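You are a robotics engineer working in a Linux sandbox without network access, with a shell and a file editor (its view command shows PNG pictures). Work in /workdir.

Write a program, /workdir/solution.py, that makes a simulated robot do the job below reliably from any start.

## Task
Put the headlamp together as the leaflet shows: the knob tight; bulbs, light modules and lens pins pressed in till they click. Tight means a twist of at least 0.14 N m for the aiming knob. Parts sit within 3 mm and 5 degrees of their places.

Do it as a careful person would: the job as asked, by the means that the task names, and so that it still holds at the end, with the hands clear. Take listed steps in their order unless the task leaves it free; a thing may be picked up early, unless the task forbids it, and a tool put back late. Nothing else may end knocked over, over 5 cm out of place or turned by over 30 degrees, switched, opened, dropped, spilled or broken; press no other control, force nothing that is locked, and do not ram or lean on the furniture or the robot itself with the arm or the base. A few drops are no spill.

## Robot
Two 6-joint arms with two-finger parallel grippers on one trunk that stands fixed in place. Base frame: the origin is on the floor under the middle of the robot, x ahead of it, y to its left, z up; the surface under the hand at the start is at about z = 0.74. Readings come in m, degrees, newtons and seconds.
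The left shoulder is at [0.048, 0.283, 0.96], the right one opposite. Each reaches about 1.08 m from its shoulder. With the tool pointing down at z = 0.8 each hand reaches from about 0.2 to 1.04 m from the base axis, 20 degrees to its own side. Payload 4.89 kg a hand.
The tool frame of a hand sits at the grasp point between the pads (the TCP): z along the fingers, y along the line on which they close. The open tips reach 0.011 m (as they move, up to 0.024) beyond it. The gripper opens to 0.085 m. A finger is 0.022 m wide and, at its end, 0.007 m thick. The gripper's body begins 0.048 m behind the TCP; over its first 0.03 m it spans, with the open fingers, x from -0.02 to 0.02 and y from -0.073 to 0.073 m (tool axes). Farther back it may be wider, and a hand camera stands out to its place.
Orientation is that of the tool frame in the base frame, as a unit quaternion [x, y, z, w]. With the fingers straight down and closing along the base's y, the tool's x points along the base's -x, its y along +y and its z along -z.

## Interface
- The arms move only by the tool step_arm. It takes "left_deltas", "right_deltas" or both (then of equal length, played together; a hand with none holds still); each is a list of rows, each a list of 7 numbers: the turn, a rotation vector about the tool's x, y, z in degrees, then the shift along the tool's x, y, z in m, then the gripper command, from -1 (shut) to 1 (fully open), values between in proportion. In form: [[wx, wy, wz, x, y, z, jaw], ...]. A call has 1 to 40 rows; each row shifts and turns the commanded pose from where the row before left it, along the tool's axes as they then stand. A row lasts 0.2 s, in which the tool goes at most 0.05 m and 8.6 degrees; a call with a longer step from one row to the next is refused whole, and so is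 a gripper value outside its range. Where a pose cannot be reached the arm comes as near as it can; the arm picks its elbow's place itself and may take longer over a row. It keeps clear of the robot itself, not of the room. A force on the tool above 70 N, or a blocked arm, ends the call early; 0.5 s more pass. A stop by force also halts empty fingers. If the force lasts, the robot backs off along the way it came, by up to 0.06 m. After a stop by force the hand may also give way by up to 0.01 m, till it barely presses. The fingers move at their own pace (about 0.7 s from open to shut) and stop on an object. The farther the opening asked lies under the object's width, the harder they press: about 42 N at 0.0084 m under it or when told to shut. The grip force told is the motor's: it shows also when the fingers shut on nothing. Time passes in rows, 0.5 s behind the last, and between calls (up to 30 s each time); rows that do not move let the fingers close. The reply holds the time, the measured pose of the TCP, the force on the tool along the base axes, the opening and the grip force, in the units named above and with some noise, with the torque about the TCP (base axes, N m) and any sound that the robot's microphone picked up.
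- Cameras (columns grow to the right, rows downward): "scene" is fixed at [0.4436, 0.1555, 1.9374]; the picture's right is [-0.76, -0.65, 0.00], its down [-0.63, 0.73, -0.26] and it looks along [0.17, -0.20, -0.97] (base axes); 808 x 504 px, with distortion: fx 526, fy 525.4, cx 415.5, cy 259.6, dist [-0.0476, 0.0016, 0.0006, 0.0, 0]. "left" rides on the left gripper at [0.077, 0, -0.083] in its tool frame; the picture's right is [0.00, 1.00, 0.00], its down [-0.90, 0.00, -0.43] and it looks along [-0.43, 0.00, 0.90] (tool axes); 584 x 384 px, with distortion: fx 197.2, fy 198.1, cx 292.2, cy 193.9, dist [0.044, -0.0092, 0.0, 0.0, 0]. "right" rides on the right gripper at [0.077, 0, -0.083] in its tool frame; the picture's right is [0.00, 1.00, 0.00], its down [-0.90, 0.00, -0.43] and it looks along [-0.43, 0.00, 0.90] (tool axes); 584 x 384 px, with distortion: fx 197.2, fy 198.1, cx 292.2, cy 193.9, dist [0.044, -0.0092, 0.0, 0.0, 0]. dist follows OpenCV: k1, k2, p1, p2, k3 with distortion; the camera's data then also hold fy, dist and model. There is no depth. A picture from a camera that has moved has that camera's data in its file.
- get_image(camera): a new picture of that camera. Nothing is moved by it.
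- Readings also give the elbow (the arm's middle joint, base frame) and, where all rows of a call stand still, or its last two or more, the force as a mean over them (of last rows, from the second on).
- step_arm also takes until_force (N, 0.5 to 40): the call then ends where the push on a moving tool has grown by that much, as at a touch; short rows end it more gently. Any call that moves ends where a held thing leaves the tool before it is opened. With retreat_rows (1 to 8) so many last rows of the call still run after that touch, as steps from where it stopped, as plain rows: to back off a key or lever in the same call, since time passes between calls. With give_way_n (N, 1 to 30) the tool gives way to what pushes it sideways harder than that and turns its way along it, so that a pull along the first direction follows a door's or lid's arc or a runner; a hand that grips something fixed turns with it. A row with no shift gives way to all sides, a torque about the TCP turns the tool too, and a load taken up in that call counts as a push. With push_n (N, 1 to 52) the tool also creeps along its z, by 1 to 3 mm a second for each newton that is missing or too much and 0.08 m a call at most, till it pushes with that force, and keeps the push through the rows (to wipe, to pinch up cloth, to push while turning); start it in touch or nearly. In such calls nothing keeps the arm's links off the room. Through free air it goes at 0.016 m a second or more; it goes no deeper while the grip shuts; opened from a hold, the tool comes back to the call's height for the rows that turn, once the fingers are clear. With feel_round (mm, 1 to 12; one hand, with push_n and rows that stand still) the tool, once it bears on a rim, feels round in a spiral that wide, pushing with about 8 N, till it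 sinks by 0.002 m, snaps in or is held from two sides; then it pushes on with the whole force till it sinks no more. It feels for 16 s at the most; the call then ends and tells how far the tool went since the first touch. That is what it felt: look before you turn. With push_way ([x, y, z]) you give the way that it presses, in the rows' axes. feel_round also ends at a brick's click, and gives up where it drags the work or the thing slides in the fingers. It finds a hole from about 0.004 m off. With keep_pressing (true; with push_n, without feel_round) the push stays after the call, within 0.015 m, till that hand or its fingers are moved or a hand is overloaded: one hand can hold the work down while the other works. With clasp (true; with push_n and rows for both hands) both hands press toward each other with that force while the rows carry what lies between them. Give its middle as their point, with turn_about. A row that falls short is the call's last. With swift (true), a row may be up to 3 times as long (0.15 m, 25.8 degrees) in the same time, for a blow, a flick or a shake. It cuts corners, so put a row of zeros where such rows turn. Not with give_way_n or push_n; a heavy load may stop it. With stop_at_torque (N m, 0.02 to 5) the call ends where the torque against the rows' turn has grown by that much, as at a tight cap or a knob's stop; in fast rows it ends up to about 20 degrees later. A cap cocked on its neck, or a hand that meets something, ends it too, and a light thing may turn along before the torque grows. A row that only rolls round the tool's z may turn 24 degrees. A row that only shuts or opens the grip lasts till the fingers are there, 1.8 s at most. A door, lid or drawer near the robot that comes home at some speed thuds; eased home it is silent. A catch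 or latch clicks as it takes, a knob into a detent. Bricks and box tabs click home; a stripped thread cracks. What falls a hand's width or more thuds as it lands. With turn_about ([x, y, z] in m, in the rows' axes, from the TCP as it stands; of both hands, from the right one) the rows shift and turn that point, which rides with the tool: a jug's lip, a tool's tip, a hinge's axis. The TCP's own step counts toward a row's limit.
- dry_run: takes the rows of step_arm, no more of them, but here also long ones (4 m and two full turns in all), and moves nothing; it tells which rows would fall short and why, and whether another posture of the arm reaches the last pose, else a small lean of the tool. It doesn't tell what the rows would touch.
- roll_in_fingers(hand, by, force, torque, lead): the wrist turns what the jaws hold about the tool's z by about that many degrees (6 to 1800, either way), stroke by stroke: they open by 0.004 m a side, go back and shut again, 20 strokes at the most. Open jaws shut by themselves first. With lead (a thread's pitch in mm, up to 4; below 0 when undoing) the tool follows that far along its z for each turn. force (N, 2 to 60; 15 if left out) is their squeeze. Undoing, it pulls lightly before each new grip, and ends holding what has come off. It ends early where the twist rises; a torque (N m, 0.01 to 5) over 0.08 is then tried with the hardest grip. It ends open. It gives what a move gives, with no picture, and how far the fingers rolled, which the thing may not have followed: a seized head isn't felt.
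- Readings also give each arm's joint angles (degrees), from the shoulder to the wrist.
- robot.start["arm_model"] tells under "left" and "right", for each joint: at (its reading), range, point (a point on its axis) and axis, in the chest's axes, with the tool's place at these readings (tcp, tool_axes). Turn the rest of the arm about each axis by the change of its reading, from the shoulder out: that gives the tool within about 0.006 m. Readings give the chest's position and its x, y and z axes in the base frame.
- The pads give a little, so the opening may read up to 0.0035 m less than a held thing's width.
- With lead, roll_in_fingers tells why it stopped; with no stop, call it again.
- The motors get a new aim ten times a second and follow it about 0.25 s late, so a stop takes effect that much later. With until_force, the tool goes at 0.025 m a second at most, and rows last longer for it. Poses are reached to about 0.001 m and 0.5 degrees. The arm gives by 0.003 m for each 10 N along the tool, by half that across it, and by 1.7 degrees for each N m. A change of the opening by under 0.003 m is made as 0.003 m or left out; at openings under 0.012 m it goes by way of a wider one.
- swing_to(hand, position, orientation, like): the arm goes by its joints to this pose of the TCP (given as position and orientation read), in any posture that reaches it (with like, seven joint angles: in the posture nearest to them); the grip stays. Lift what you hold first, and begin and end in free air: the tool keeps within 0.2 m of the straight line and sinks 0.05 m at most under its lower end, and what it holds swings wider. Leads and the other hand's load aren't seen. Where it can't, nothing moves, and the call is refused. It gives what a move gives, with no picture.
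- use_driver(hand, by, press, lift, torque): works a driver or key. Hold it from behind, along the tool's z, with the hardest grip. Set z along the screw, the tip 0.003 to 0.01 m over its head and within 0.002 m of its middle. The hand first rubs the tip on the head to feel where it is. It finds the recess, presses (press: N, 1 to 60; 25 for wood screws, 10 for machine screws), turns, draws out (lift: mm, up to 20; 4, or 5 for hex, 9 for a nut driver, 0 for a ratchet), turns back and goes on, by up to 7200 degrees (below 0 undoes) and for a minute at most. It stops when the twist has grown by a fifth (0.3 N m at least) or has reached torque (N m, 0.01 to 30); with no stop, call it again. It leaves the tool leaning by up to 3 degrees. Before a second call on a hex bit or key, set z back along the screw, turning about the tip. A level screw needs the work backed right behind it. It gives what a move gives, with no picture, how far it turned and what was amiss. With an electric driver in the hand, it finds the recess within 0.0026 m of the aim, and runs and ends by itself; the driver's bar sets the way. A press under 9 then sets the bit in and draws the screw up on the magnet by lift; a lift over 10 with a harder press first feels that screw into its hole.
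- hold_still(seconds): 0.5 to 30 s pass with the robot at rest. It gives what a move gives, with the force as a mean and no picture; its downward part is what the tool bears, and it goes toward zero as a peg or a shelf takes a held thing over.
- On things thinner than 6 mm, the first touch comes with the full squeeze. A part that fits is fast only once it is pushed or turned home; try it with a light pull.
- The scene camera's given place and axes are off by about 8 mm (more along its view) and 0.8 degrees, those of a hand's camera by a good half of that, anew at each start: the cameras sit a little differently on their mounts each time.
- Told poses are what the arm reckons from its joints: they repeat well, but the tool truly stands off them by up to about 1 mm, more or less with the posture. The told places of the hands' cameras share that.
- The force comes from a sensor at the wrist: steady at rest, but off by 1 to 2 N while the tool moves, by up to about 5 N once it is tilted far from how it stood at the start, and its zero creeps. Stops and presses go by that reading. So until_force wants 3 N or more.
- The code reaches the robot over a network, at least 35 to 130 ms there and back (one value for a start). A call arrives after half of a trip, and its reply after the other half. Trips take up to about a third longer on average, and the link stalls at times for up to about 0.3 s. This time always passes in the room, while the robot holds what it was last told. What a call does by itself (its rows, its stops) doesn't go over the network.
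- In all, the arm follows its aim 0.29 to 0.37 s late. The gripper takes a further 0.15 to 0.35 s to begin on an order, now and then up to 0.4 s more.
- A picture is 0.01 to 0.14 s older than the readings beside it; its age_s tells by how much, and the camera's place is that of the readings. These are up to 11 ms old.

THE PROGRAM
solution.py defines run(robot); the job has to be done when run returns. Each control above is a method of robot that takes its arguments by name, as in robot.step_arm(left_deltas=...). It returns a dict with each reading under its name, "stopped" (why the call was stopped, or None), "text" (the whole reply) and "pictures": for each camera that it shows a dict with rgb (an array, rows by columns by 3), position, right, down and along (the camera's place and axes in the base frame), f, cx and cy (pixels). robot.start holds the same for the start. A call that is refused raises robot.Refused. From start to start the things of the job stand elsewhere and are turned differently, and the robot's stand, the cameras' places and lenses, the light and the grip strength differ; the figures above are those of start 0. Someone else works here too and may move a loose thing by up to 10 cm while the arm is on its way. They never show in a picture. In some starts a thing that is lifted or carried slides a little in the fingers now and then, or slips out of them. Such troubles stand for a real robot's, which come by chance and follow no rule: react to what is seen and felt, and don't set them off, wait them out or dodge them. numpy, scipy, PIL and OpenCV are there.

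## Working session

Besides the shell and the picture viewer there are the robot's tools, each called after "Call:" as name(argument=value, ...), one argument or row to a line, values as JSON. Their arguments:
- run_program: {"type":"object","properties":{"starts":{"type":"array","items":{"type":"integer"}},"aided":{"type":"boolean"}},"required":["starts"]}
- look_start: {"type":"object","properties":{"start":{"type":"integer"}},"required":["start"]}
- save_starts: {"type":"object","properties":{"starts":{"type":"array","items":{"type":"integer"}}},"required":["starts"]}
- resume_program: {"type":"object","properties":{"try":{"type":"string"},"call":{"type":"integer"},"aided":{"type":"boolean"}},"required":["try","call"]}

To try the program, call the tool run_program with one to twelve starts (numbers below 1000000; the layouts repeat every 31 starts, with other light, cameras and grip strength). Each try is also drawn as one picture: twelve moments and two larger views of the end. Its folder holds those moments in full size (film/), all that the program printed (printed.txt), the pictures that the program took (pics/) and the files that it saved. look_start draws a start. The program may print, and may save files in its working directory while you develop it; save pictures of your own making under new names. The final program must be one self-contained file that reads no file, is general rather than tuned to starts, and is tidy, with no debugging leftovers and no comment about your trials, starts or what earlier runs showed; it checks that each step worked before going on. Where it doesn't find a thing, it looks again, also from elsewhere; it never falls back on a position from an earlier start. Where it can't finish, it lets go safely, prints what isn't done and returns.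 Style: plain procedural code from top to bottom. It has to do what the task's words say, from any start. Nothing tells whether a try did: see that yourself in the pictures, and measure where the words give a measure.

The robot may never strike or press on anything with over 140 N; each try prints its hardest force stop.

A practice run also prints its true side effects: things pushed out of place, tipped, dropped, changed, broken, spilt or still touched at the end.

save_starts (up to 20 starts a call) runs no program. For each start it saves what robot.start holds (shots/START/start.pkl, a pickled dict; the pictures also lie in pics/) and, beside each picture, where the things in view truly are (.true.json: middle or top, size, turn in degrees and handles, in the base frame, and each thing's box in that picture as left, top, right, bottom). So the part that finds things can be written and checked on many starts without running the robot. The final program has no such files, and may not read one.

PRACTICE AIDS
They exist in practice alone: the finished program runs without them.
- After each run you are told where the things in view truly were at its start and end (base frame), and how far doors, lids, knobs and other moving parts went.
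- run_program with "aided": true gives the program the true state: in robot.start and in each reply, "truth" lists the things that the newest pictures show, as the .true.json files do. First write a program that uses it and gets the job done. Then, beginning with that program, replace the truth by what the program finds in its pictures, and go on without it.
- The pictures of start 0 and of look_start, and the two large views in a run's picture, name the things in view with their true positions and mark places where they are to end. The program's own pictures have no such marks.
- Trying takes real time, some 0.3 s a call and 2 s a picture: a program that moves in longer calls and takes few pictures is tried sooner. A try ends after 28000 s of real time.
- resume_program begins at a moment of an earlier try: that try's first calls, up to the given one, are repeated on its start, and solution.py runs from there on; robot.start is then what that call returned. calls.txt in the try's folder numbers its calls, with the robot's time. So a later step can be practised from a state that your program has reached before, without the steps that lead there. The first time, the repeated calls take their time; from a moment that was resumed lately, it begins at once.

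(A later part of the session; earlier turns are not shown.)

```bash
cd /workdir; cat src/60_skills.py
```

```text
# ---------------------------------------------------------------- taking and putting

# How far above its seat a part stands at most once it has found its hole, before it is pressed or screwed home.
ENTERED = {"white bulb": 7, "amber bulb": 7, "light module": 8, "lens pin": 11, "knob": 1.8, "bowl": 4, "clear lens": 4.5,
           "mask": 2.6, "amber cover": 2.6, "projector lens": 1.2}


def new_thing(kind):
    return {"kind": kind, "pose": None, "last": np.full(3, 1e4), "score": 0, "views": [], "fresh": False,
            "hand": None, "done": False, "failures": 0, "failed": [], "drags": 0, "moves": 0, "misses": 0, "dropped": None}


def approach(thing, hand, T, width):
    """Goes to over a tool pose at the thing and looks whether it is still there. Gives the pose, set right by that look."""
    kind = thing["kind"]
    travel(hand, shifted(T, 42 * UP), width)
    thing["fresh"] = False
    view = take_view(hand)
    map_room([thing])
    if in_view(thing, [view]) > 0.4:
        fitted = fit_part(kind, thing["pose"], [view] + thing["views"], [0.3, 0.3, 3, 2, 2, 0.3], (3, 2, 1.5))
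        if agreement(kind, fitted, [view], colours=0.1)[0] < 0.22:
            raise Trouble(f"the {kind} is not where it was")
        T = fitted @ inverse(thing["pose"]) @ T
        thing["pose"] = fitted
    settle(hand, shifted(T, 42 * UP))
    return T


def drag(thing, hand, T, shift):
    """Draws the thing over the table under the shut finger tips."""
    thing["drags"] += 1
    touched, high = descend(hand, approach(thing, hand, T, 0), 4)
    if touched and high < 3:
        play(hand, along(np.array([tool(hand), shifted(tool(hand), shift)]), 4), push_n=5, push_way=straight_down(hand))
        thing.update(pose=None, last=thing["last"] + 0.7 * shift, failed=[])
    rise(hand, 30)


def pick(thing, hand, T, grasp, width, to_fit):
    kind, planned = thing["kind"], grasp
    map_room([thing])
    spare = max(margin for margin in MARGINS[:6] if margin == 0 or headroom(T, hand_points(width + 7)[0], margin) > 0.5)
    thing["failed"].append(T)
    T = approach(thing, hand, T, min(width + 7 + spare, FULLY_OPEN))
    touched, high = descend(hand, T, 0)
    if high > 2.2:
        raise Trouble(f"the fingers met something {high:.0f} mm over the {kind}")
    if touched:
        T = shifted(T, (high + 0.8) * UP)
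        grasp = grasp @ inverse(shifted(T, -(high + 0.8) * UP)) @ T
        move(hand, T)
    settle(hand, T)
    set_jaw(hand, 0)
    shut = opening(hand)
    if not 3 < shut < width + 2.5:
        set_jaw(hand, min(max(width, shut) + 7, FULLY_OPEN))
        raise Trouble(f"the fingers shut to {shut:.0f} mm, not on the {kind}")
    thing.update(hand=hand, grasp=grasp, width=shut, views=[], origin=T @ inverse(grasp), misses=2 * (shut < width - 3.5))
    thing.update(moves=thing["moves"] + 1, to_fit=to_fit, planned=(planned, width if shut > width - 3.5 else shut))
    if move(hand, shifted(tool(hand), 12 * UP), 4, until_force=25):
        let_go(thing)
        raise Trouble(f"the {kind} does not come up")
    thing["failed"] = []


def check_grasp(thing):
    """Looks how a large thing sits in the fingers, where it may have slid or turned."""
    hand, kind = thing["hand"], thing["kind"]
    views = [take_view(hand)]
    pads = tool(hand) @ pose((tip(thing["width"]) - 5) * UP)
    expected = tool(hand) @ inverse(thing["grasp"])
    T = fit_part(kind, expected, views, [0.5, 2, 0.5, 0.7, 0.15, 0.5], (2, 1.5), pads)
    shifts = grid(np.arange(-8, 9, 1.0), [0], np.arange(-8, 9, 1.0)) @ pads[:3, :3].T
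    guesses = []
    for angle in (0, -4, 4, -8, 8, -14, 14, -21, 21):
        P = pads @ pose(R=turn("y", angle)) @ inverse(pads) @ expected
        scores = agreement(kind, P, views, shifts, 0) - np.linalg.norm(shifts, axis=1) / 200 - abs(angle) / 600
        guesses.append((scores.max(), shifted(P, shifts[scores.argmax()])))
    slid = fit_part(kind, max(guesses, key=lambda guess: guess[0])[1], views, [1, 4, 0.5, 1.5, 0.15, 1], (2, 1.5), pads)
    if agreement(kind, slid, views, colours=0)[0] > max(agreement(kind, T, views, colours=0)[0] + 0.12, 0.35):
        T = slid
    thing["grasp"] = inverse(T) @ tool(hand)


def best_place(thing, targets, near=None):
    """The best of the targets for the grasp as it is, and the tool's pose there; if given, the one nearest to a pose."""
    hand, kind, grasp = thing["hand"], thing["kind"], thing["grasp"]
    planned, width = thing["planned"]
    about_as_planned = np.linalg.norm((grasp - planned)[:3, 3]) < 4 and angle_of(grasp[:3, :3] @ planned[:3, :3].T) < 6
    map_room()
    options = []
    for aim in targets:
        if not aim["final"] or thing["to_fit"]:
            alike = look_alikes(kind, aim["pose"])
            tools = alike @ grasp
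            lifts = (0, 1.2, 2.4) if aim["final"] or aim["pose"][2, 2] > 0.99 and kind in CLICKING else (0, 1.2, 2.4, 5, 10)
            costs = [pose_costs(hand, shifted(tools, by * UP), width) + by for by in lifts]
            cost = np.min(costs + [pose_costs(hand, alike @ planned, width) + 4] * int(about_as_planned), 0) + aim["onward"]
            cost += angle_of(tools[:, :3, :3] @ tool(hand)[:3, :3].T) / 400
            if near is not None:
                cost += 0.8 * (np.linalg.norm(tools - near, axis=(1, 2)) > 10) + angle_of(tools[:, :3, :3] @ near[:3, :3].T) / 100
            options.append((cost.min(), aim, tools[cost.argmin()]))
    cost, aim, T = min(options, key=lambda option: option[0], default=(np.inf, None, None))
    if cost == np.inf:
        raise Trouble(f"the {kind} cannot be put anywhere as it is held")
    return aim, T


def let_go(thing):
    hand = thing["hand"]
    T = tool(hand) @ inverse(thing["grasp"])
    thing.update(hand=None, pose=T, last=T[:3, 3], fresh=False)
    set_jaw(hand, min(opening(hand) + 7, FULLY_OPEN))


def stir(hand, level):
    """Slides a pin that stands in the lens's ear round and round on the housing's, till the TCP has sunk to the level."""
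    for push, first, last in ((8, 2, 6), (11, 3, 8)):
        if tool(hand)[2, 3] > level:
            spiral = np.linspace(first, last, 36)[:, None] * turn("z", np.arange(36) * 40)[:, :, 0]
            play(hand, shifted(tool(hand), np.r_[spiral, np.zeros((4, 3))]), push_n=push, push_way=straight_down(hand))


def press_home(hand, lowest):
    """Presses harder and harder, yielding sideways in between, till the part clicks or the TCP has sunk to the lowest level."""
    for force in (16, 28, 40, 52):
        if not S["clicked"] and tool(hand)[2, 3] > lowest:
            aside = S[hand]["bench"][:3, :3].T @ S["reply"][hand + "_contact_force"] * [1, 1, 0]
            give = np.clip(aside / 7, -2, 2) * (np.linalg.norm(aside) > 4)
            play(hand, np.array([shifted(tool(hand), give)] * 8), push_n=force, push_way=straight_down(hand))


def reach_for(thing, tools, cost, width):
    """Brings the handier hand down to the best of the tool poses at a thing in its seat. Gives that hand and pose."""
    map_room([thing])
    costs = np.array([pose_costs(hand, tools, max(width - 7, 0)) + cost + 3 * S[hand]["parked"] for hand in S["hands"]])
    if costs.min() == np.inf:
        raise Trouble(f"no hand gets at the {thing['kind']}")
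    hand, T = S["hands"][costs.min(1).argmin()], tools[costs.min(0).argmin()]
    travel(hand, shifted(T, 28 * UP), width)
    settle(hand, shifted(T, 28 * UP))
    descend(hand, T, 0)
    return hand, T


def press_on_top(thing, goal):
    """Presses a part that stands in its hole home with the shut finger tips."""
    hand, T = reach_for(thing, *tips_on(goal[:3, 3] + S["hulls"][thing["kind"]][:, 2].max() * UP), 0)
    press_home(hand, T[2, 3] - 3)
    rise(hand, 30)


def screw_tight(thing):
    """Turns the knob down its stud, with the finger tips just over the housing's rim. Tells after how many turns it came
    tight; 0 if it did not."""
    place = [*STUD, 67.3 + tip(38)]
    hand, _ = reach_for(thing, pose(place, turn("z", np.arange(0, 360, 15)) @ TOOL_DOWN), 0, 38)
    for turns in range(1, 11):
        settle(hand, pose(place, turn("z", np.degrees(np.arctan2(-tool(hand)[1, 0], -tool(hand)[0, 0]))) @ TOOL_DOWN))
        tight = "torque asked" in (act("roll_in_fingers", hand=hand, by=360, force=15, torque=0.2, lead=0.3)["stopped"] or "")
        S[hand]["jaw"] = opening(hand)
        if tight:
            break
    rise(hand, 45)
    return turns * tight


def bring_over(thing, targets):
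    """Carries the held thing to over the best of the targets. Gives that target and the tool's pose there."""
    hand = thing["hand"]
    aim, T = best_place(thing, targets)
    for _ in range(3):
        travel(hand, shifted(T, max(lift_needed(T, thing["width"], load_points(hand), 0), 20) * UP))
        if thing["kind"] in CLICKING + ("knob",):
            break
        check_grasp(thing)
        before, (aim, T) = T, best_place(thing, targets, T)
        if np.linalg.norm(T[:3, 3] - before[:3, 3]) < 20 and angle_of(T[:3, :3] @ before[:3, :3].T) < 25:
            break
    settle(hand, shifted(T, (tool(hand)[2, 3] - T[2, 3]) * UP))
    return aim, T


def insert(thing, T, final):
    """Lowers the held thing into its seat, feeling for it where it meets a rim. Tells whether it went in."""
    hand, kind = thing["hand"], thing["kind"]
    entered, through_lens = ENTERED[kind] if final else 6, final and kind == "lens pin"
    touched, high = descend(hand, T, 4)
    if (18 if through_lens else entered) < high < 26:
        felt = play(hand, np.array([tool(hand)] * 2), push_n=6, push_way=straight_down(hand), feel_round=3 + thing["misses"])
        # What it felt counts for more than the level, since the thing may have slid in the fingers.
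        entered += 3.5 * ("sank" in (felt or "") and not through_lens)
    if through_lens and tool(hand)[2, 3] < T[2, 3] + 18:
        stir(hand, T[2, 3] + entered)
        entered = 18
    inside = (touched or kind in HOVER) and tool(hand)[2, 3] < T[2, 3] + entered
    if inside and final and kind in CLICKING:
        press_home(hand, T[2, 3] - 3)
        inside = tool(hand)[2, 3] < T[2, 3] + ENTERED[kind] - 1
    return inside or S["clicked"]


def put(thing, targets):
    """Puts the held thing at the best of the targets. Tells whether it is at its goal now."""
    hand, kind = thing["hand"], thing["kind"]
    aim, T = bring_over(thing, targets)
    goal, S["clicked"] = aim["pose"], False
    seat = aim["final"] or (kind in CLICKING and goal[2, 2] > 0.99)
    if not (insert(thing, T, aim["final"]) if seat else descend(hand, T, 14)[1] < 18):
        high = tool(hand)[2, 3] - T[2, 3]
        aim["onward"] += 1.5
        rise(hand, max(25 - high, 5))
        raise Miss(f"the {kind} stopped {high:.1f} mm over its place")
    let_go(thing)
    thing.update(pose=goal, last=goal[:3, 3], fresh=seat and not aim["final"])
    rise(hand, 45)
    return aim["final"] and seated(thing, shifted(goal, -HOVER.get(kind, 0) * UP))


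def seated(thing, goal):
    """Whether a thing that was let go in its seat is home. The knob is first screwed on, and what has not clicked is pressed."""
    if thing["kind"] == "knob":
        turns = screw_tight(thing)
        return turns > 3 or (turns > 0 and inspect(thing, goal))
    if thing["kind"] in CLICKING and not S["clicked"]:
        with contextlib.suppress(Trouble):
            press_on_top(thing, goal)
    return (thing["kind"] in CLICKING and S["clicked"]) or inspect(thing, goal)


def set_down(thing):
    """Puts a thing whose place in the fingers is in doubt into a holder or on open ground."""
    kind = thing["kind"]
    map_room()
    level = lying_poses(kind) + (upright_poses(kind) if kind not in CLICKING or thing["misses"] == 2 and thing["to_fit"] else [])
    as_held = (tool(thing["hand"]) @ inverse(thing["grasp"]))[:3, :3]
    others = free_spots(kind, turned("y", -50) * (kind in CLICKING) + [as_held] * (kind not in PLATES), range(0, 360, 45))
    put(thing, [target(T, 0) for T in level] + [target(T, 4 + 4 * T[2, 2] ** 2) for T in others + [thing["origin"]] * (kind in PLATES)])


def inspect(thing, goal):
    """Looks whether the thing sits at its goal."""
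    kind = thing["kind"]
    distance = 230 if kind in PLATES else 165
    views = look(S["hands"], goal[:3, 3], distance)
    views += look([view["hand"] for view in views], goal[:3, 3], distance, earlier=views)
    map_room([thing])
    T = refine(kind, goal, views)[1]
    there, fitted = (agreement(kind, P, views, colours=0.2)[0] for P in (goal, T))
    off, lean = np.linalg.norm(T[:3, 3] - goal[:3, 3]), np.degrees(np.arccos(min(T[2, 2], 1)))
    good = there > max(0.2, fitted - 0.06) or (fitted > 0.2 and off < 2.5 and lean < 4.5)
    thing.update(pose=goal if good else T, last=(goal if good else T)[:3, 3])
    return good


def uncover(kind):
    """Plans to move a plate away, under which a part that is not to be found may lie."""
    for plate in S["things"]:
        if plate["kind"] in PLATES and plate["pose"] is not None and not plate["done"] and not plate["moves"]:
            look_closely(plate)
            for thing in S["things"]:
                if thing["kind"] == kind and thing["pose"] is None:
                    thing["last"] = plate["last"]
            if plate["pose"] is not None:
                return next_move(plate, None)
    raise Stuck(f"no {kind} is to be found")


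def cramped_pin(lens, goal):
    """A pin that is better moved now, since it would be hard to take with the lens at its goal; or None."""
    now, lens["pose"] = lens["pose"], goal
    pins = [thing for thing in S["things"] if thing["kind"] == "lens pin" and thing["pose"] is not None
            and abs(thing["last"][:2] / [130, 190]).max() < 1 and thing["moves"] + thing["failures"] == 0]
    pin = next((pin for pin in pins if plan(pin, None)[0][0] > 13), None)
    lens["pose"] = now
    return pin


def perched():
    """A small thing near the table's edge that touches a loose plate, and may fall when that plate stirs; or None."""
    loose = [thing for thing in S["things"] if thing["pose"] is not None and not thing["done"]]
    for thing in loose:
        if thing["kind"] not in PLATES and thing["last"][0] < TABLE[0] + 50 and thing["moves"] + thing["failures"] < 2:
            hull = carry(thing["pose"], S["hulls"][thing["kind"]])
            if any(p["kind"] in PLATES and depth(PARTS[p["kind"]], carry(inverse(p["pose"]), hull)).min() < 4 for p in loose):
                return thing
    return None


def choose_move(thing, kind, goal):
    """The next move toward the goal: of the thing, of what hides it, of what is about to fall, or of what it would hem in."""
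    if thing is None:
        return uncover(kind)
    first = perched() or (cramped_pin(thing, goal) if kind == "clear lens" else None)
    if first and first is not thing:
        look_closely(first)
        with contextlib.suppress(Trouble):
            if first["pose"] is not None:
                return next_move(first, None)
        first["failures"] += 1
    return next_move(thing, goal)


def do_step(kind, goal):
    """Brings a part of that kind to its goal, whatever regrasps and second tries that takes."""
    targets = []
    for _ in range(30):
        thing = held("left") or held("right")
        try:
            if thing is None:
                thing, S["clicked"] = find(kind), False
                off = thing["last"] - goal[:3, 3] if thing else np.full(3, np.inf)
                if np.hypot(*off[:2]) < 2.5 and off[2] < ENTERED[kind] + 3 * (kind in HOVER) and seated(thing, goal):
                    break
                thing, best, targets = choose_move(thing, kind, goal)
                if targets is None:
                    drag(thing, *best)
                    continue
                pick(thing, *best[1:])
            if thing["misses"] > 1 or abs(opening(thing["hand"]) - thing["width"]) > 2.5:
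                set_down(thing)
            elif put(thing, targets):
                break
        except Trouble as trouble:
            print(f"{kind}: {trouble}")
            if thing:
                thing.update(failures=thing["failures"] + 1, fresh=False, misses=thing["misses"] + (1 if isinstance(trouble, Miss) else 2))
                if thing["failures"] > 12:
                    raise Stuck(f"the {thing['kind']} has failed too often")
                if not thing["hand"] and thing["score"] < CLEAR and len(thing["failed"]) > 1:
                    forget(thing)
    else:
        raise Stuck(f"the {kind} does not get to its place")
    thing.update(pose=goal, last=goal[:3, 3], done=True)
```

```bash
cd /workdir; cat src/10_shapes.py src/20_arm.py src/90_main.py
```

```text
"""Assembles the headlamp as its leaflet shows.

Lengths are in mm and angles in degrees. Poses are 4x4 matrices in the bench frame: its origin lies on
the table under the middle of the housing, x points away from the robot, y to the left and z up.
"""
import contextlib
import functools

import cv2
import numpy as np
from scipy.spatial.distance import cdist
from scipy.spatial.transform import Rotation

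UP = np.array([0.0, 0.0, 1.0])
S = {}  # what the program knows: robot, readings, calibration of each arm, the loose things


# ---------------------------------------------------------------- poses

def pose(p=(0, 0, 0), R=np.eye(3)):
    p, R = np.asarray(p, float), np.asarray(R, float)
    T = np.zeros(np.broadcast_shapes(p.shape[:-1], R.shape[:-2]) + (4, 4))
    T[..., :3, :3], T[..., :3, 3], T[..., 3, 3] = R, p, 1
    return T


def turn(axis, angle):
    """Rotation matrices about the axis "x", "y" or "z"."""
    i = "xyz".index(axis)
    j, k = (i + 1) % 3, (i + 2) % 3
    a = np.radians(angle)
    R = np.zeros(np.shape(a) + (3, 3))
    R[..., i, i], R[..., j, j], R[..., k, k] = 1, np.cos(a), np.cos(a)
    R[..., j, k], R[..., k, j] = -np.sin(a), np.sin(a)
    return R


def twist(vector):
    return Rotation.from_rotvec(vector, degrees=True).as_matrix()


def angle_of(R):
    return np.degrees(np.arccos(np.clip((np.trace(R, axis1=-2, axis2=-1) - 1) / 2, -1, 1)))


def inverse(T):
    R = np.swapaxes(T[..., :3, :3], -1, -2)
    return pose(-(R @ T[..., :3, 3:])[..., 0], R)


def carry(T, points):
    return points @ np.swapaxes(T[..., :3, :3], -1, -2) + (T[..., None, :3, 3] if np.ndim(points) > 1 else T[..., :3, 3])


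def shifted(T, by):
    return pose(T[..., :3, 3] + by, T[..., :3, :3])


def unit(v):
    return v / (np.linalg.norm(v, axis=-1, keepdims=True) + 1e-9)


def grid(*axes):
    return np.stack(np.meshgrid(*axes, indexing="ij"), -1).reshape(-1, len(axes)).astype(float)


# ---------------------------------------------------------------- shapes of the fixtures and the parts

def box(x, y, z0, z1, length, width, colour):
    return "box", x, y, z0, z1, length / 2, width / 2, colour


def cone(x, y, z0, z1, bottom, top, colour):
    return "cone", x, y, z0, z1, bottom / 2, top / 2, colour


def rod(x, y, z0, z1, diameter, colour):
    return cone(x, y, z0, z1, diameter, diameter, colour)


def dome(x, y, z0, z1, diameter, colour):
    return "dome", x, y, z0, z1, diameter / 2, diameter / 2, colour


SOCKETS = [(17, 74), (17, 0), (17, -74)]
SLOTS = [(-36, 78), (-36, 26), (-36, -26), (-36, -78)]
EARS = [(76, 70), (76, -70), (-76, 70), (-76, -70)]
STUD = (0, -147)
BULB_HOLDERS = [(-60, y) for y in (215, 290, 365)]
BOWL_HOLDERS = [(30, y) for y in (215, 290, 365)]
MODULE_HOLDERS = [(-158, y) for y in (-220, -266, -312, -358)]
PIN_HOLDERS = [(-205, y) for y in (-220, -266, -312, -358)]
TABLE = (-274, 420, -600, 600)
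WHOLE_TABLE = (-290, 300, -600, 600)

HOUSING = ([box(0, -13, 0, 8, 140, 293, "wood"), box(0, 0, 8, 67, 120, 244, "dark"), box(0, -141, 8, 50, 32, 38, "dark"),
            box(0, 0, 8, 29, 138, 49, "clamp"), rod(*STUD, 50, 61.5, 5.5, "metal")]
           + [box(x, y, 45.5, 61, 32, 23.6, "dark") for x, y in EARS]
           + [box(0, 0, 36.5, 67, 108, 232, "hole")]
           + [rod(x, y, 45.5, 61, 6.5, "hole") for x, y in EARS]
           + [rod(x, y, 28, 36.5, 26.8, "hole") for x, y in SOCKETS]
           + [rod(x, y, 15, 28, 12.3, "hole") for x, y in SOCKETS]
           + [box(x, y, 25, 36.5, 6.5, 12.4, "hole") for x, y in SLOTS])
LEFT_BOARD = ([box(-75, 290, 0, 18, 280, 220, "wood")]
              + [rod(x, y, 5, 18, 13, "hole") for x, y in BULB_HOLDERS]
              + [rod(x, y, 12, 18, 28, "hole") for x, y in BOWL_HOLDERS])
RIGHT_BOARD = ([box(-180, -300, 0, 16, 96, 220, "wood")]
               + [box(x, y, 5, 16, 7.3, 13.3, "hole") for x, y in MODULE_HOLDERS]
               + [rod(x, y, 3, 16, 6.5, "hole") for x, y in PIN_HOLDERS])
LENS_RAILS = [box(0, -325 + y, 0, 14, 142, 12, "wood") for y in (-40, 40)] + [box(0, -325, 0, 6, 16, 80, "wood")]
MASK_RAILS = [box(-175, y, 0, 14, 104, 12, "wood") for y in (-37, 37)] + [box(-177, 0, 0, 6, 16, 74, "wood")]
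FIXTURES = [HOUSING, LEFT_BOARD, RIGHT_BOARD, LENS_RAILS]


def bulb(colour):
    return [rod(0, 0, -20, -8, 12, "metal"), rod(0, 0, -8, -2, 18, "black"), cone(0, 0, -2, 16, 13.4, 13.3, colour),
            cone(0, 0, 16, 19.7, 13.3, 6.5, colour)]


PARTS = {
    "leaflet": [box(0, 0, -1, 1, 302, 416, "paper")],
    "mask": ([box(0, 0, -2.5, 2.5, 118, 242, "dark")] + [rod(x, y, -5, 2.5, 59.4, "hole") for x, y in SOCKETS]
             + [box(x, y, -5, 2.5, 15.4, 27.4, "hole") for x, y in SLOTS]),
    "clear lens": [box(0, 0, -16.5, 16.5, 128, 252, "clear")] + [box(x, y, -16.5, -10.5, 24, 24, "dark") for x, y in EARS],
    "amber cover": [rod(0, 0, -7.5, -1.5, 51, "amber"), rod(0, 0, -1.5, 7.5, 58, "amber")],
    "projector lens": [rod(0, 0, -13, -7, 51, "dark"), rod(0, 0, -7, 0, 58, "dark"), dome(0, 0, 0, 13, 46.5, "blue")],
    "light module": [box(0, 0, -24, -14, 6, 12, "gold"), box(0, 0, -14, 12, 14, 26, "green"), box(0, 0, 12, 24, 14, 26, "white")],
    "lens pin": [rod(0, 0, -15.5, 5.5, 6, "red"), rod(0, 0, 5.5, 15.5, 16, "red")],
    "amber bulb": bulb("amber"),
    "bowl": [rod(0, 0, -18, -10, 26, "metal"), cone(0, 0, -10, 9, 26, 58, "metal"), rod(0, 0, 9, 18, 58, "metal"),
             rod(0, 0, -20, -10, 20, "hole"), cone(0, 0, -10, 9, 20, 52.7, "hole"), rod(0, 0, 9, 18, 52.7, "hole")],
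    "white bulb": bulb("glass"),
    "knob": [rod(0, 0, -10, -4, 16, "white"), rod(0, 0, -4, 10, 26, "white"), rod(0, 0, -10, 10, 6.3, "hole")]}
PLATES = ("leaflet", "mask", "clear lens")
COVERS = ("amber cover", "projector lens")
BULBS = ("white bulb", "amber bulb")
CLICKING = BULBS + ("light module", "lens pin")
PALE = ("bowl", "white bulb", "knob")
ROUND = COVERS + BULBS + ("bowl", "lens pin", "knob")


def turned(axis, *angles):
    return [turn(axis, angle) for angle in angles]


# How each part can rest on a flat top, apart from its heading.
RESTS = {"mask": turned("x", 0, 7, -7), "clear lens": turned("x", 0, 5, -5), "amber cover": turned("y", 0, -25, 180),
         "projector lens": turned("y", 0, -25, -160), "bowl": turned("y", 0, -57, 180),
         "light module": turned("y", -90, 180) + turned("x", 90), "lens pin": turned("y", -90, -76, 180),
         "amber bulb": turned("y", -96, -74), "white bulb": turned("y", -96, -74), "knob": turned("y", 0, -90, 180)}

# Where each part stands upright in a holder, and where it belongs in the end.
HOLDERS = {"bowl": [(x, y, 30) for x, y in BOWL_HOLDERS], "light module": [(x, y, 30) for x, y in MODULE_HOLDERS],
           "lens pin": [(x, y, 19) for x, y in PIN_HOLDERS], **{kind: [(x, y, 26) for x, y in BULB_HOLDERS] for kind in BULBS}}
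STEPS = ([("knob", (*STUD, 60))]
         + [(kind, (x, y, 36)) for kind, (x, y) in zip(("white bulb", "white bulb", "amber bulb"), SOCKETS)]
         + [("light module", (x, y, 50.5)) for x, y in SLOTS] + [("bowl", (x, y, 46)) for x, y in SOCKETS]
         + [("projector lens", (*SOCKETS[0], 71)), ("amber cover", (*SOCKETS[2], 65.5))]
         + [("mask", (0, 0, 69.5)), ("clear lens", (0, 0, 77))] + [("lens pin", (x, y, 63)) for x, y in EARS])


def depth(shape, points):
    """Signed distance from the shape's surface, below zero inside."""
    d = np.full(points.shape[:-1], 1e3)
    for form, x, y, z0, z1, a, b, colour in shape:
        X, Y, Z = points[..., 0] - x, points[..., 1] - y, points[..., 2]
        if form == "box":
            e = np.maximum(abs(X) - a, abs(Y) - b)
        elif form == "dome":
            e = np.hypot(np.hypot(X, Y) * (z1 - z0) / a, Z - z0) - (z1 - z0)
        else:
            radius = a + (b - a) * np.clip((Z - z0) / (z1 - z0), 0, 1)
            e = (np.hypot(X, Y) - radius) * (z1 - z0) / np.hypot(z1 - z0, b - a)
        if colour == "hole":
            d = np.maximum(d, -np.maximum(e, np.maximum(z0 - Z, Z - z1 - 3)))
        else:
            d = np.minimum(d, np.maximum(e, np.maximum(z0 - Z, Z - z1)))
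    return d


def outline(shape, eye, step):
    """Points on the edges and silhouettes that show from the eye, and their directions."""
    points, ways = [], []

    def line(p, q):
        p, q = np.array(p, float), np.array(q, float)
        n = max(1, int(np.linalg.norm(q - p) / step))
        points.append(p + (np.arange(n)[:, None] + 0.5) / n * (q - p))
        ways.append(np.tile(unit(q - p), (n, 1)))

    for form, x, y, z0, z1, a, b, colour in shape:
        if form == "box":
            corners = [(x - a, y - b), (x + a, y - b), (x + a, y + b), (x - a, y + b)]
            for i in range(4):
                line((*corners[i - 1], z0), (*corners[i], z0))
                line((*corners[i - 1], z1), (*corners[i], z1))
                line((*corners[i], z0), (*corners[i], z1))
            continue
        for radius, z in ((a, z0), (b, z1))[:1 + (b >= a)]:
            t = np.linspace(0, 2 * np.pi, max(10, int(2 * np.pi * radius / step)), endpoint=False)
            points.append(np.c_[x + radius * np.cos(t), y + radius * np.sin(t), np.full_like(t, z)])
            ways.append(np.c_[-np.sin(t), np.cos(t), 0 * t])
        if form == "dome":
            size = np.array([a, a, z1 - z0])
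            toward = (eye - [x, y, z0]) / size
            u, near = unit(np.cross(toward, UP + 1e-3)), 1 / (toward @ toward)
            ring = turn("z", np.linspace(0, 360, int(5 * a / step), endpoint=False))[:, :2, :2] @ np.array([u, np.cross(unit(toward), u)])
            points.append([x, y, z0] + size * (near * toward + np.sqrt(max(1 - near, 0)) * ring[:, 0]))
            ways.append(unit(size * ring[:, 1]))
            continue
        cosine = (a + (b - a) * (eye[2] - z0) / (z1 - z0)) / (np.hypot(eye[0] - x, eye[1] - y) + 1e-6)
        if colour != "hole" and abs(cosine) < 1:
            for t in np.arctan2(eye[1] - y, eye[0] - x) + np.arccos(cosine) * np.array([-1, 1]):
                line((x + a * np.cos(t), y + a * np.sin(t), z0), (x + b * np.cos(t), y + b * np.sin(t), z1))
    points, ways = np.concatenate(points), np.concatenate(ways)
    steps = np.array([1.5, 3, 5, 8, 12, 17, 23, 30, 38, 47, 58, 70, 85])
    sight = points[:, None] + steps[:, None] * unit(eye - points)[:, None]
    seen = (abs(depth(shape, points)) < 0.3) & (depth(shape, sight).min(1) > -0.1)
    return points[seen], ways[seen]


# ---------------------------------------------------------------- the arms

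SIDE = {"left": 1.0, "right": -1.0}
OTHER = {"left": "right", "right": "left"}
JOINT_LIMITS = np.array([[-165, -85, 12, -60, 20, -170], [165, 105, 158, 265, 160, 170]])
TOOL_DOWN = np.diag([-1.0, 1.0, -1.0])
CAMERA_MOUNT = pose([77, 0, -83.3], turn("y", -25.5) @ turn("z", 90))
FULLY_OPEN = 85.0


def tip(opening):
    """How far the finger tips reach beyond the TCP."""
    return np.sqrt(57.5 ** 2 - (opening / 2 - 5.5) ** 2) - 33


def arm_base(hand):
    return np.array([60, 420 * SIDE[hand], 960])


def joints_for(hand, T):
    """Joint angles for tool poses (NaN out of reach), and points along the wrist and the forearm in the base frame."""
    T, side = S[hand]["bench"] @ T, SIDE[hand]
    x, y, z, p = (T[..., :3, i] for i in range(4))
    wrist = p - 242 * z - arm_base(hand)
    with np.errstate(invalid="ignore"):
        heading = np.arctan2(wrist[..., 1], wrist[..., 0]) + side * np.arcsin(134 / np.hypot(wrist[..., 0], wrist[..., 1]))
        ahead = np.stack([np.cos(heading), np.sin(heading), 0 * heading], -1)
        across = np.cross(UP, ahead)
        link = unit(np.cross(z, across))
        knuckle = wrist - 100 * link
        out, high = (knuckle * ahead).sum(-1), knuckle[..., 2]
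        bend = np.arccos((out ** 2 + high ** 2 - 425 ** 2 - 392 ** 2) / (2 * 425 * 392))
        lean = np.arctan2(out, high) - np.arctan2(392 * np.sin(bend), 425 + 392 * np.cos(bend))
        angles = [-side * heading, lean, bend, lean + bend + np.arctan2(link[..., 2], (link * ahead).sum(-1)),
                  np.arccos(-side * (z * across).sum(-1)), -side * np.arctan2((y * link).sum(-1), -(x * link).sum(-1))]
    elbow = 425 * (np.sin(lean)[..., None] * ahead + np.cos(lean)[..., None] * UP)
    forearm = knuckle + 127 * side * across
    links = [wrist + 55 * z, wrist, knuckle, (knuckle + forearm) / 2, forearm, (3 * forearm + elbow) / 4, (forearm + elbow) / 2]
    return np.degrees(np.stack(angles, -1)), np.stack(links, -2) + arm_base(hand)


def tool_for(hand, joints):
    """Tool poses for joint angles."""
    side = SIDE[hand]
    q = np.radians(joints).T[..., None]
    ahead = np.cos(q[0]) * [1, 0, 0] - side * np.sin(q[0]) * np.array([0, 1, 0])
    across = np.cross(UP, ahead)
    link = np.cos(q[3] - q[1] - q[2]) * ahead + np.sin(q[3] - q[1] - q[2]) * UP
    z = -side * np.cos(q[4]) * across + np.sin(q[4]) * np.cross(across, link)
    x = -np.cos(q[5]) * link + side * np.sin(q[5]) * np.cross(z, link)
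    p = (arm_base(hand) + (425 * np.sin(q[1]) + 392 * np.sin(q[1] + q[2])) * ahead - 134 * side * across
         + (425 * np.cos(q[1]) + 392 * np.cos(q[1] + q[2])) * UP + 100 * link + 242 * z)
    return inverse(S[hand]["bench"]) @ pose(p, np.stack([x, np.cross(z, x), z], -1))


@functools.lru_cache(64)
def hand_points(opening):
    """Points on the fingers and points on the rest of the hand, in the tool frame."""
    y, z = opening / 2, tip(opening)
    fingers = np.concatenate([grid([-11, -5.5, 0, 5.5, 11], [y, y + 3.5, y + 7], [z]),
                              grid([-11, 11], [y, y + 7], z - np.array([4, 8, 13, 19, 27, 36])),
                              grid([-8, 0, 8], [y + 13], z - np.array([6, 12, 20, 30])),
                              grid([-15, -5, 5, 15], [y + 1, y + 9, y + 18], [z - 38]),
                              grid([-16, 0, 16], [y + 26], [z - 43]), grid([-16, -5, 5, 16], [y + 34], [z - 47])])
    ring = turn("z", np.arange(0, 180, 22.5)) @ np.array([38, 0, 0])
    body = np.concatenate([grid([-20, 20], [y + 7], [z - 46]), grid([-20, 20], [y / 2 + 10], [z / 2 - 60]),
                           grid([-12, 0, 12], [0.75 * y + 40], [z - 56]), grid([-7, 7], [y / 2 + 50], [z - 65]),
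                           grid([-7, 7], [67], [z - 90]),
                           grid([-15, 15], [0, 18], [-48]), grid([66, 82, 98], [0, 15], [-84, -112]), grid([50], [6], [-105]),
                           grid([-56, -35], [0, 18], [-83, -120])] + [ring + [0, 0, level] for level in (-98, -125, -155)])
    return [np.concatenate([points, points * [1, -1, 1]]) for points in (fingers, body)]


def finish():
    """Sets down whatever is still held and takes both hands away."""
    for hand in SIDE:
        try:
            with contextlib.suppress(Trouble):
                if held(hand):
                    set_down(held(hand))
            if held(hand):
                descend(hand, shifted(tool(hand), -200 * UP), 0)
                let_go(held(hand))
            if not S[hand]["parked"]:
                park(hand)
        except Trouble as trouble:
            print(f"could not clear the {hand} hand: {trouble}")


def run(robot):
    S.update(robot=robot, reply=robot.start, things=[new_thing(kind) for kind, _ in STEPS], mistakes=[], clicked=False, hands=list(SIDE))
    for hand in SIDE:
        S[hand] = {"mount": pose(), "zoom": 1, "errors": np.zeros(11), "jaw": FULLY_OPEN, "parked": False, "parking": False,
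                   "unreached": []}
    model_parts()
    model_grasps()
    steps = list(STEPS)
    try:
        get_to_know_bench()
        while steps:
            do_step(steps[0][0], pose(steps[0][1]))
            steps.pop(0)
    except (Trouble, Stuck) as trouble:
        print(trouble)
    finish()
    print("not done: " + ", ".join(kind for kind, _ in steps) if steps else "the headlamp is put together")
```

```bash
cd /workdir; cat src/25_room.py src/30_motion.py
```

```text
# ---------------------------------------------------------------- free room above the bench

MAP_CORNER = np.array([-400, -720])
MAP_SIZE = (900, 1440)
MARGINS = (0, 1, 2, 3, 5, 8, 14)


def disc(radius):
    return (np.hypot(*np.mgrid[-radius:radius + 1, -radius:radius + 1]) <= radius + 0.3).astype(np.uint8)


def skin(shape, step):
    """Points all over the shape's surface."""
    corners = np.array([[[x - max(a, b if form == "cone" else 0), y - (b if form == "box" else max(a, b)), z0],
                         [x + max(a, b if form == "cone" else 0), y + (b if form == "box" else max(a, b)), z1]]
                        for form, x, y, z0, z1, a, b, _ in shape])
    low, high = corners[:, 0].min(0), corners[:, 1].max(0)
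    points = grid(*(np.linspace(a, b, int((b - a) / step) + 2) for a, b in zip(low, high))).astype(np.float32)
    d = depth(shape, points)
    return points[(d < 0.15) & (d > -step)]


def model_parts():
    """For each kind of part: its skin, a few points that span it, and coloured spots with their normals."""
    S["skins"], S["hulls"], S["spots"] = {}, {}, {}
    for kind, shape in PARTS.items():
        points = S["skins"][kind] = skin(shape, 1.2 if kind in PLATES else 0.7)
        cells = np.floor(points / (14 if kind in PLATES else 5))
        order = np.argsort(-np.linalg.norm(points, axis=1))
        S["hulls"][kind] = points[order[np.unique(cells[order], axis=0, return_index=True)[1]]]
        spots = np.random.default_rng(0).choice(points, 4000)
        normals = np.stack([depth(shape, spots + d) - depth(shape, spots - d) for d in 1.5 * np.eye(3)], -1) / 3
        solids = [body for body in shape if body[-1] != "hole"]
        colours = np.array([body[-1] for body in solids])[np.argmin([depth([body], spots) for body in solids], axis=0)]
        picks = {colour: np.flatnonzero((colours == colour) & (abs(normals).max(1) > 0.55))[:70] for colour in set(colours)}
        S["spots"][kind] = {colour: (spots[i], unit(normals[i])) for colour, i in picks.items()}


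def stamp(points):
    """The heights of a body seen from above, widened by each margin, and where they belong in the map."""
    cells = np.round(points[:, :2] - MAP_CORNER).astype(int)
    inside = ((cells > MARGINS[-1]) & (cells < np.array(MAP_SIZE) - MARGINS[-1] - 1)).all(1)
    if not inside.any():
        return (slice(None), slice(0), slice(0)), np.zeros((len(MARGINS), 0, 0), np.float32)
    cells, low = cells[inside], cells[inside].min(0) - MARGINS[-1]
    patch = np.full(cells.max(0) - low + MARGINS[-1] + 1, -100, np.float32)
    np.maximum.at(patch, tuple((cells - low).T), points[inside, 2])
    patch = cv2.morphologyEx(patch, cv2.MORPH_CLOSE, np.ones((3, 3), np.uint8))
    window = (slice(None), *(slice(a, a + n) for a, n in zip(low, patch.shape)))
    return window, np.array([cv2.dilate(patch, disc(margin)) for margin in MARGINS])


def map_fixtures(leaflet_known):
    """Heights of the table, the fixtures, the wall, what may stand at the sides, and wherever the leaflet may lean."""
    x, y = np.mgrid[:MAP_SIZE[0], :MAP_SIZE[1]] + MAP_CORNER[:, None, None]
    ground = np.where(x > TABLE[0] - 10, 0, -100).astype(np.float32)
    ground[abs(y) > TABLE[3] + 30] = 90
    if not leaflet_known:
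        ground = np.where((x > 150) & (abs(y) < 480), np.minimum((x - 150) * 2, 290), ground)
    ground[x > TABLE[1] + 30] = 800
    for _, cx, cy, _, top, a, b, colour in (body for shape in FIXTURES + [MASK_RAILS] for body in shape if body[0] == "box"):
        area = (abs(x - cx) <= a) & (abs(y - cy) <= b)
        if colour != "hole":
            ground[area] = np.maximum(ground[area], top)
    ground[(abs(x) < 54) & (abs(y) < 116)] = 36.5
    ground[np.hypot(x - STUD[0], y - STUD[1]) < 3] = 62
    S["fixed heights"] = np.array([cv2.dilate(ground.astype(np.float32), disc(margin)) for margin in MARGINS])


def map_room(leave_out=()):
    """Heights of the fixtures and of the loose things, and the ground taken by the clear lens (1) or a small thing (2)."""
    heights, S["taken"] = S["fixed heights"].copy(), np.zeros(MAP_SIZE, np.uint8)
    S["mapped"] = [t for t in S["things"] if t["pose"] is not None and not t["hand"] and not any(t is other for other in leave_out)]
    for thing in S["mapped"]:
        if thing.get("stamped") is not thing["pose"]:
            thing["stamped"], thing["stamp"] = thing["pose"], stamp(carry(thing["pose"], S["skins"][thing["kind"]]))
        window, patch = thing["stamp"]
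        heights[window] = np.maximum(heights[window], patch)
        S["taken"][window[1:]][patch[MARGINS.index(5)] > -100] |= {"mask": 0, "clear lens": 1}.get(thing["kind"], 2)
    S["heights"] = heights
    S["wide heights"] = cv2.dilate(np.ascontiguousarray(heights[-1, ::10, ::10]), disc(4))


def read_map(layer, points):
    cells = np.clip(np.round(points[..., :2] - MAP_CORNER), 0, np.array(MAP_SIZE) - 1).astype(int)
    return layer[cells[..., 0], cells[..., 1]]


def height_at(points, margin=0):
    return read_map(S["heights"][MARGINS.index(margin)], points)


def under_ear(points):
    """Whether the points lie in the open room under one of the housing's ears."""
    return (abs(abs(points[..., 0]) - 78) < 17) & (abs(abs(points[..., 1]) - 70) < 15) & (points[..., 2] < 44)


def headroom(T, points, margin):
    """By how much the lowest of the points, carried by each pose, clears what lies within the margin."""
    rows = shifted(T, np.r_[0.5 - MAP_CORNER, 0])[..., :3, :].astype(np.float32)
    x, y, z = (rows[..., i, :] @ np.c_[points, np.ones(len(points))].T.astype(np.float32) for i in range(3))
    cells = x.astype(np.int32) * MAP_SIZE[1] + y.astype(np.int32)
    return (z - S["heights"][MARGINS.index(margin)].take(cells, mode="clip")).min(-1)


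def arm_room(hand, T):
    """By how much the wrist and the forearm clear the bench at each tool pose; far below zero where the arm cannot be."""
    joints, links = joints_for(hand, T)
    possible = ((joints > JOINT_LIMITS[0]) & (joints < JOINT_LIMITS[1])).all(-1)
    links = np.nan_to_num(links)
    possible &= ((links[..., 0] > 240) | (links[..., 2] > 880)).all(-1)
    own, other = (np.linalg.norm(links[..., :3, :2] - p, axis=-1) for p in (arm_base(hand)[:2], [150, -368 * SIDE[hand]]))
    possible &= (((own > 190) | (links[..., :3, 2] > 1150)) & (other > 215)).all(-1)
    world = carry(inverse(S[hand]["bench"]), links)
    cells = np.clip(np.round((world[..., :2] - MAP_CORNER) / 10), 0, np.array(S["wide heights"].shape) - 1).astype(int)
    return np.where(possible, (world[..., 2] - 60 - S["wide heights"][cells[..., 0], cells[..., 1]]).min(-1), -1e3)


def tried_in_vain(hand, T):
    """Whether each tool pose has the wrist about where the arm could not get before."""
    wrists = np.reshape(S[hand]["unreached"], (-1, 4, 4)) @ [0, 0, -242, 1]
    return (np.linalg.norm(((T @ [0, 0, -242, 1])[:, None] - wrists) / [60, 60, 120, 1], axis=-1) < 1).any(1)


def lift_needed(T, width, load, gap):
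    """How far each tool pose must be raised for the hand and its load to pass everything, even a stray bowl, with that gap."""
    fingers, body = hand_points(width)
    world = carry(T, np.concatenate([fingers[::2], body, load]))
    return np.maximum(gap + np.maximum(height_at(world, MARGINS[-1]), 36) - world[..., 2], 0).max(-1)


# ---------------------------------------------------------------- moving

class Trouble(Exception):
    """A step did not go as planned, and may be tried again."""


class Miss(Trouble):
    """A held thing did not go into its place."""


class Stuck(Exception):
    """There is no way to go on."""


def act(control, **arguments):
    try:
        S["reply"] = getattr(S["robot"], control)(**arguments)
    except S["robot"].Refused as refusal:
        raise Trouble(f"the robot refused: {refusal}")
    S["clicked"] |= any(word in S["reply"]["text"].partition("heard")[2] for word in ("snap", "click"))
    return S["reply"]


def told_tool(hand):
    reply = S["reply"]
    return pose(np.array(reply[hand + "_position"]) * 1000, Rotation.from_quat(reply[hand + "_orientation"]).as_matrix())


def tool(hand):
    return inverse(S[hand]["bench"]) @ told_tool(hand)


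def opening(hand):
    return S["reply"][hand + "_opening"] * 1000


def held(hand):
    return next((thing for thing in S["things"] if thing["hand"] == hand), None)


def load_points(hand):
    thing = held(hand)
    return carry(inverse(thing["grasp"]), S["hulls"][thing["kind"]]) if thing else np.zeros((0, 3))


def play(hand, poses, **options):
    """Runs one row for each pose. Tells why the move ended early, or None."""
    jaw = float(np.clip(S[hand]["jaw"] / FULLY_OPEN * 2 - 1, -1, 1))
    steps = inverse(np.concatenate([tool(hand)[None], poses[:-1]])) @ poses
    rows = np.c_[Rotation.from_matrix(steps[:, :3, :3]).as_rotvec(degrees=True), steps[:, :3, 3] / 1000]
    rows = [row + [jaw] for row in np.where(abs(rows) < 1e-7, 0, rows).tolist()]
    for first in range(0, len(rows), 40):
        stopped = act("step_arm", **{hand + "_deltas": rows[first:first + 40]}, **options)["stopped"]
        if stopped or "out of reach" in S["reply"]["text"]:
            break
    thing, short = held(hand), inverse(tool(hand)) @ poses[-1]
    if thing and (opening(hand) < 2 or "left the tool" in (stopped or "")):
        T = tool(hand) @ inverse(thing["grasp"])
        thing.update(hand=None, pose=None, last=T[:3, 3], dropped=T)
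        raise Trouble(f"the {thing['kind']} slipped out of the fingers")
    if not stopped and "out of reach" in S["reply"]["text"] and max(np.linalg.norm(short[:3, 3]), angle_of(short[:3, :3])) > 4:
        S[hand]["unreached"].append(poses[-1])
        raise Trouble(f"the {hand} arm cannot reach its pose")
    return stopped


def along(path, speed, ease=True):
    """Poses along a path, a row apart, setting out and arriving gently."""
    turns = Rotation.from_matrix(path[:, :3, :3])
    steps = turns[:-1].inv() * turns[1:]
    effort = np.maximum(np.linalg.norm(np.diff(path[:, :3, 3], axis=0), axis=1) / speed, np.degrees(steps.magnitude()) / 8)
    effort = np.r_[0, np.cumsum(effort + 1e-6)]
    count = int(np.ceil(effort[-1])) + 2 * (ease and effort[-1] > 0.7)
    rates = np.minimum(np.minimum(np.arange(count) + 1, count - np.arange(count)) / 3, 1) if ease else np.ones(count)
    at = np.interp(np.cumsum(rates) / rates.sum() * effort[-1], effort, np.arange(len(path)))
    i = np.minimum(at.astype(int), len(path) - 2)
    part = (at - i)[:, None]
    return pose(path[i, :3, 3] * (1 - part) + path[i + 1, :3, 3] * part,
                (turns[i] * Rotation.from_rotvec(steps[i].as_rotvec() * part)).as_matrix())


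def move(hand, goal, speed=25, **options):
    """Goes straight to a pose, at so many mm a row."""
    return play(hand, along(np.array([tool(hand), goal]), speed, "until_force" not in options), **options)


def descend(hand, goal, beyond):
    """Feels its way straight down to a pose and that much beyond. Tells whether it touched, and how far above the pose."""
    high = tool(hand)[2, 3] - goal[2, 3]
    slow = min(high, 14)
    levels = np.r_[np.linspace(high, slow, int((high - slow) / 5) + 2)[1:], np.linspace(slow, -beyond, int((slow + beyond) / 1.6) + 2)[1:]]
    touched = play(hand, shifted(goal, levels[:, None] * UP), until_force=4.5)
    return bool(touched), tool(hand)[2, 3] - goal[2, 3]


def rise(hand, by):
    move(hand, shifted(tool(hand), by * UP), 12)


def straight_down(hand):
    return (-tool(hand)[2, :3]).tolist()


def settle(hand, goal):
    """Takes out what is left of the way to a pose; of the last millimetre only a part, since the joints stick and then jump."""
    for _ in range(3):
        error = inverse(tool(hand)) @ goal
        far = np.linalg.norm(error[:3, 3])
        if far > 0.5 or angle_of(error[:3, :3]) > 0.45:
            move(hand, shifted(goal, (tool(hand) - goal)[:3, 3] * 0.4 * (far < 1.5)))


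def set_jaw(hand, width):
    S[hand]["jaw"] = width
    play(hand, tool(hand)[None])


def route(hand, start, goal, width, load, gap):
    """A path from over the start to over the goal that keeps as low as the gap allows, or None."""
    ends = joints_for(hand, np.array([start, goal]))[0]
    if np.isnan(ends).any():
        return None
    span = np.linalg.norm(goal[:3, 3] - start[:3, 3])
    s = np.linspace(0, 1, 2 + int(max(span / 8, abs(ends[1] - ends[0]).max() / 2.5)))[:, None]
    swung = tool_for(hand, ends[0] + s * (ends[1] - ends[0]))
    straight = pose(start[:3, 3] + s * (goal[:3, 3] - start[:3, 3]), swung[:, :3, :3])
    for path in (straight, swung):
        for extra in (0, 40, 100):
            room = arm_room(hand, path)
            level = path[:, 2, 3] + np.maximum(lift_needed(path, width, load, gap + extra), np.where(room > -500, 10 - room, 0))
            level = (level - 4 * abs(np.arange(len(s)) - np.arange(len(s))[:, None])).max(1)
            raised = shifted(path, (level - path[:, 2, 3])[:, None] * UP)
            steps = abs(np.diff(joints_for(hand, raised)[0], axis=0))
            if (arm_room(hand, raised)[1:] > 0).all() and steps.max() < 20:
                return raised
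    return None


def travel(hand, goal, width=None):
    """Goes up, across and down to a pose in free air, and opens empty fingers to that width on the way."""
    if not S[OTHER[hand]]["parked"] and not S[hand]["parking"]:
        park(OTHER[hand])
    map_room()
    S[hand]["parked"] = False
    loaded = held(hand) is not None
    path = route(hand, tool(hand), goal, max(opening(hand), width or 0), load_points(hand), 14 if loaded else 20)
    if path is None:
        raise Trouble("there is no way to the next pose")
    if path[0, 2, 3] > tool(hand)[2, 3] + 2:
        move(hand, path[0], 20)
    if width is not None:
        S[hand]["jaw"] = width
    stopped = play(hand, along(np.concatenate([tool(hand)[None], path[1:]]), 30 if loaded else 42))
    if not stopped and path[-1, 2, 3] > goal[2, 3] + 0.5:
        stopped = move(hand, goal, 15)
    if stopped or np.linalg.norm(tool(hand)[:3, 3] - goal[:3, 3]) > 8:
        raise Trouble(f"the {hand} arm did not get to its pose ({stopped})")


def park(hand):
    S[hand]["parking"] = True
    try:
        travel(hand, tool_for(hand, np.array([[-60.0, -10, 112, 102, 90, -30]]))[0])
    finally:
        S[hand]["parking"] = False
    S[hand]["parked"] = True
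```

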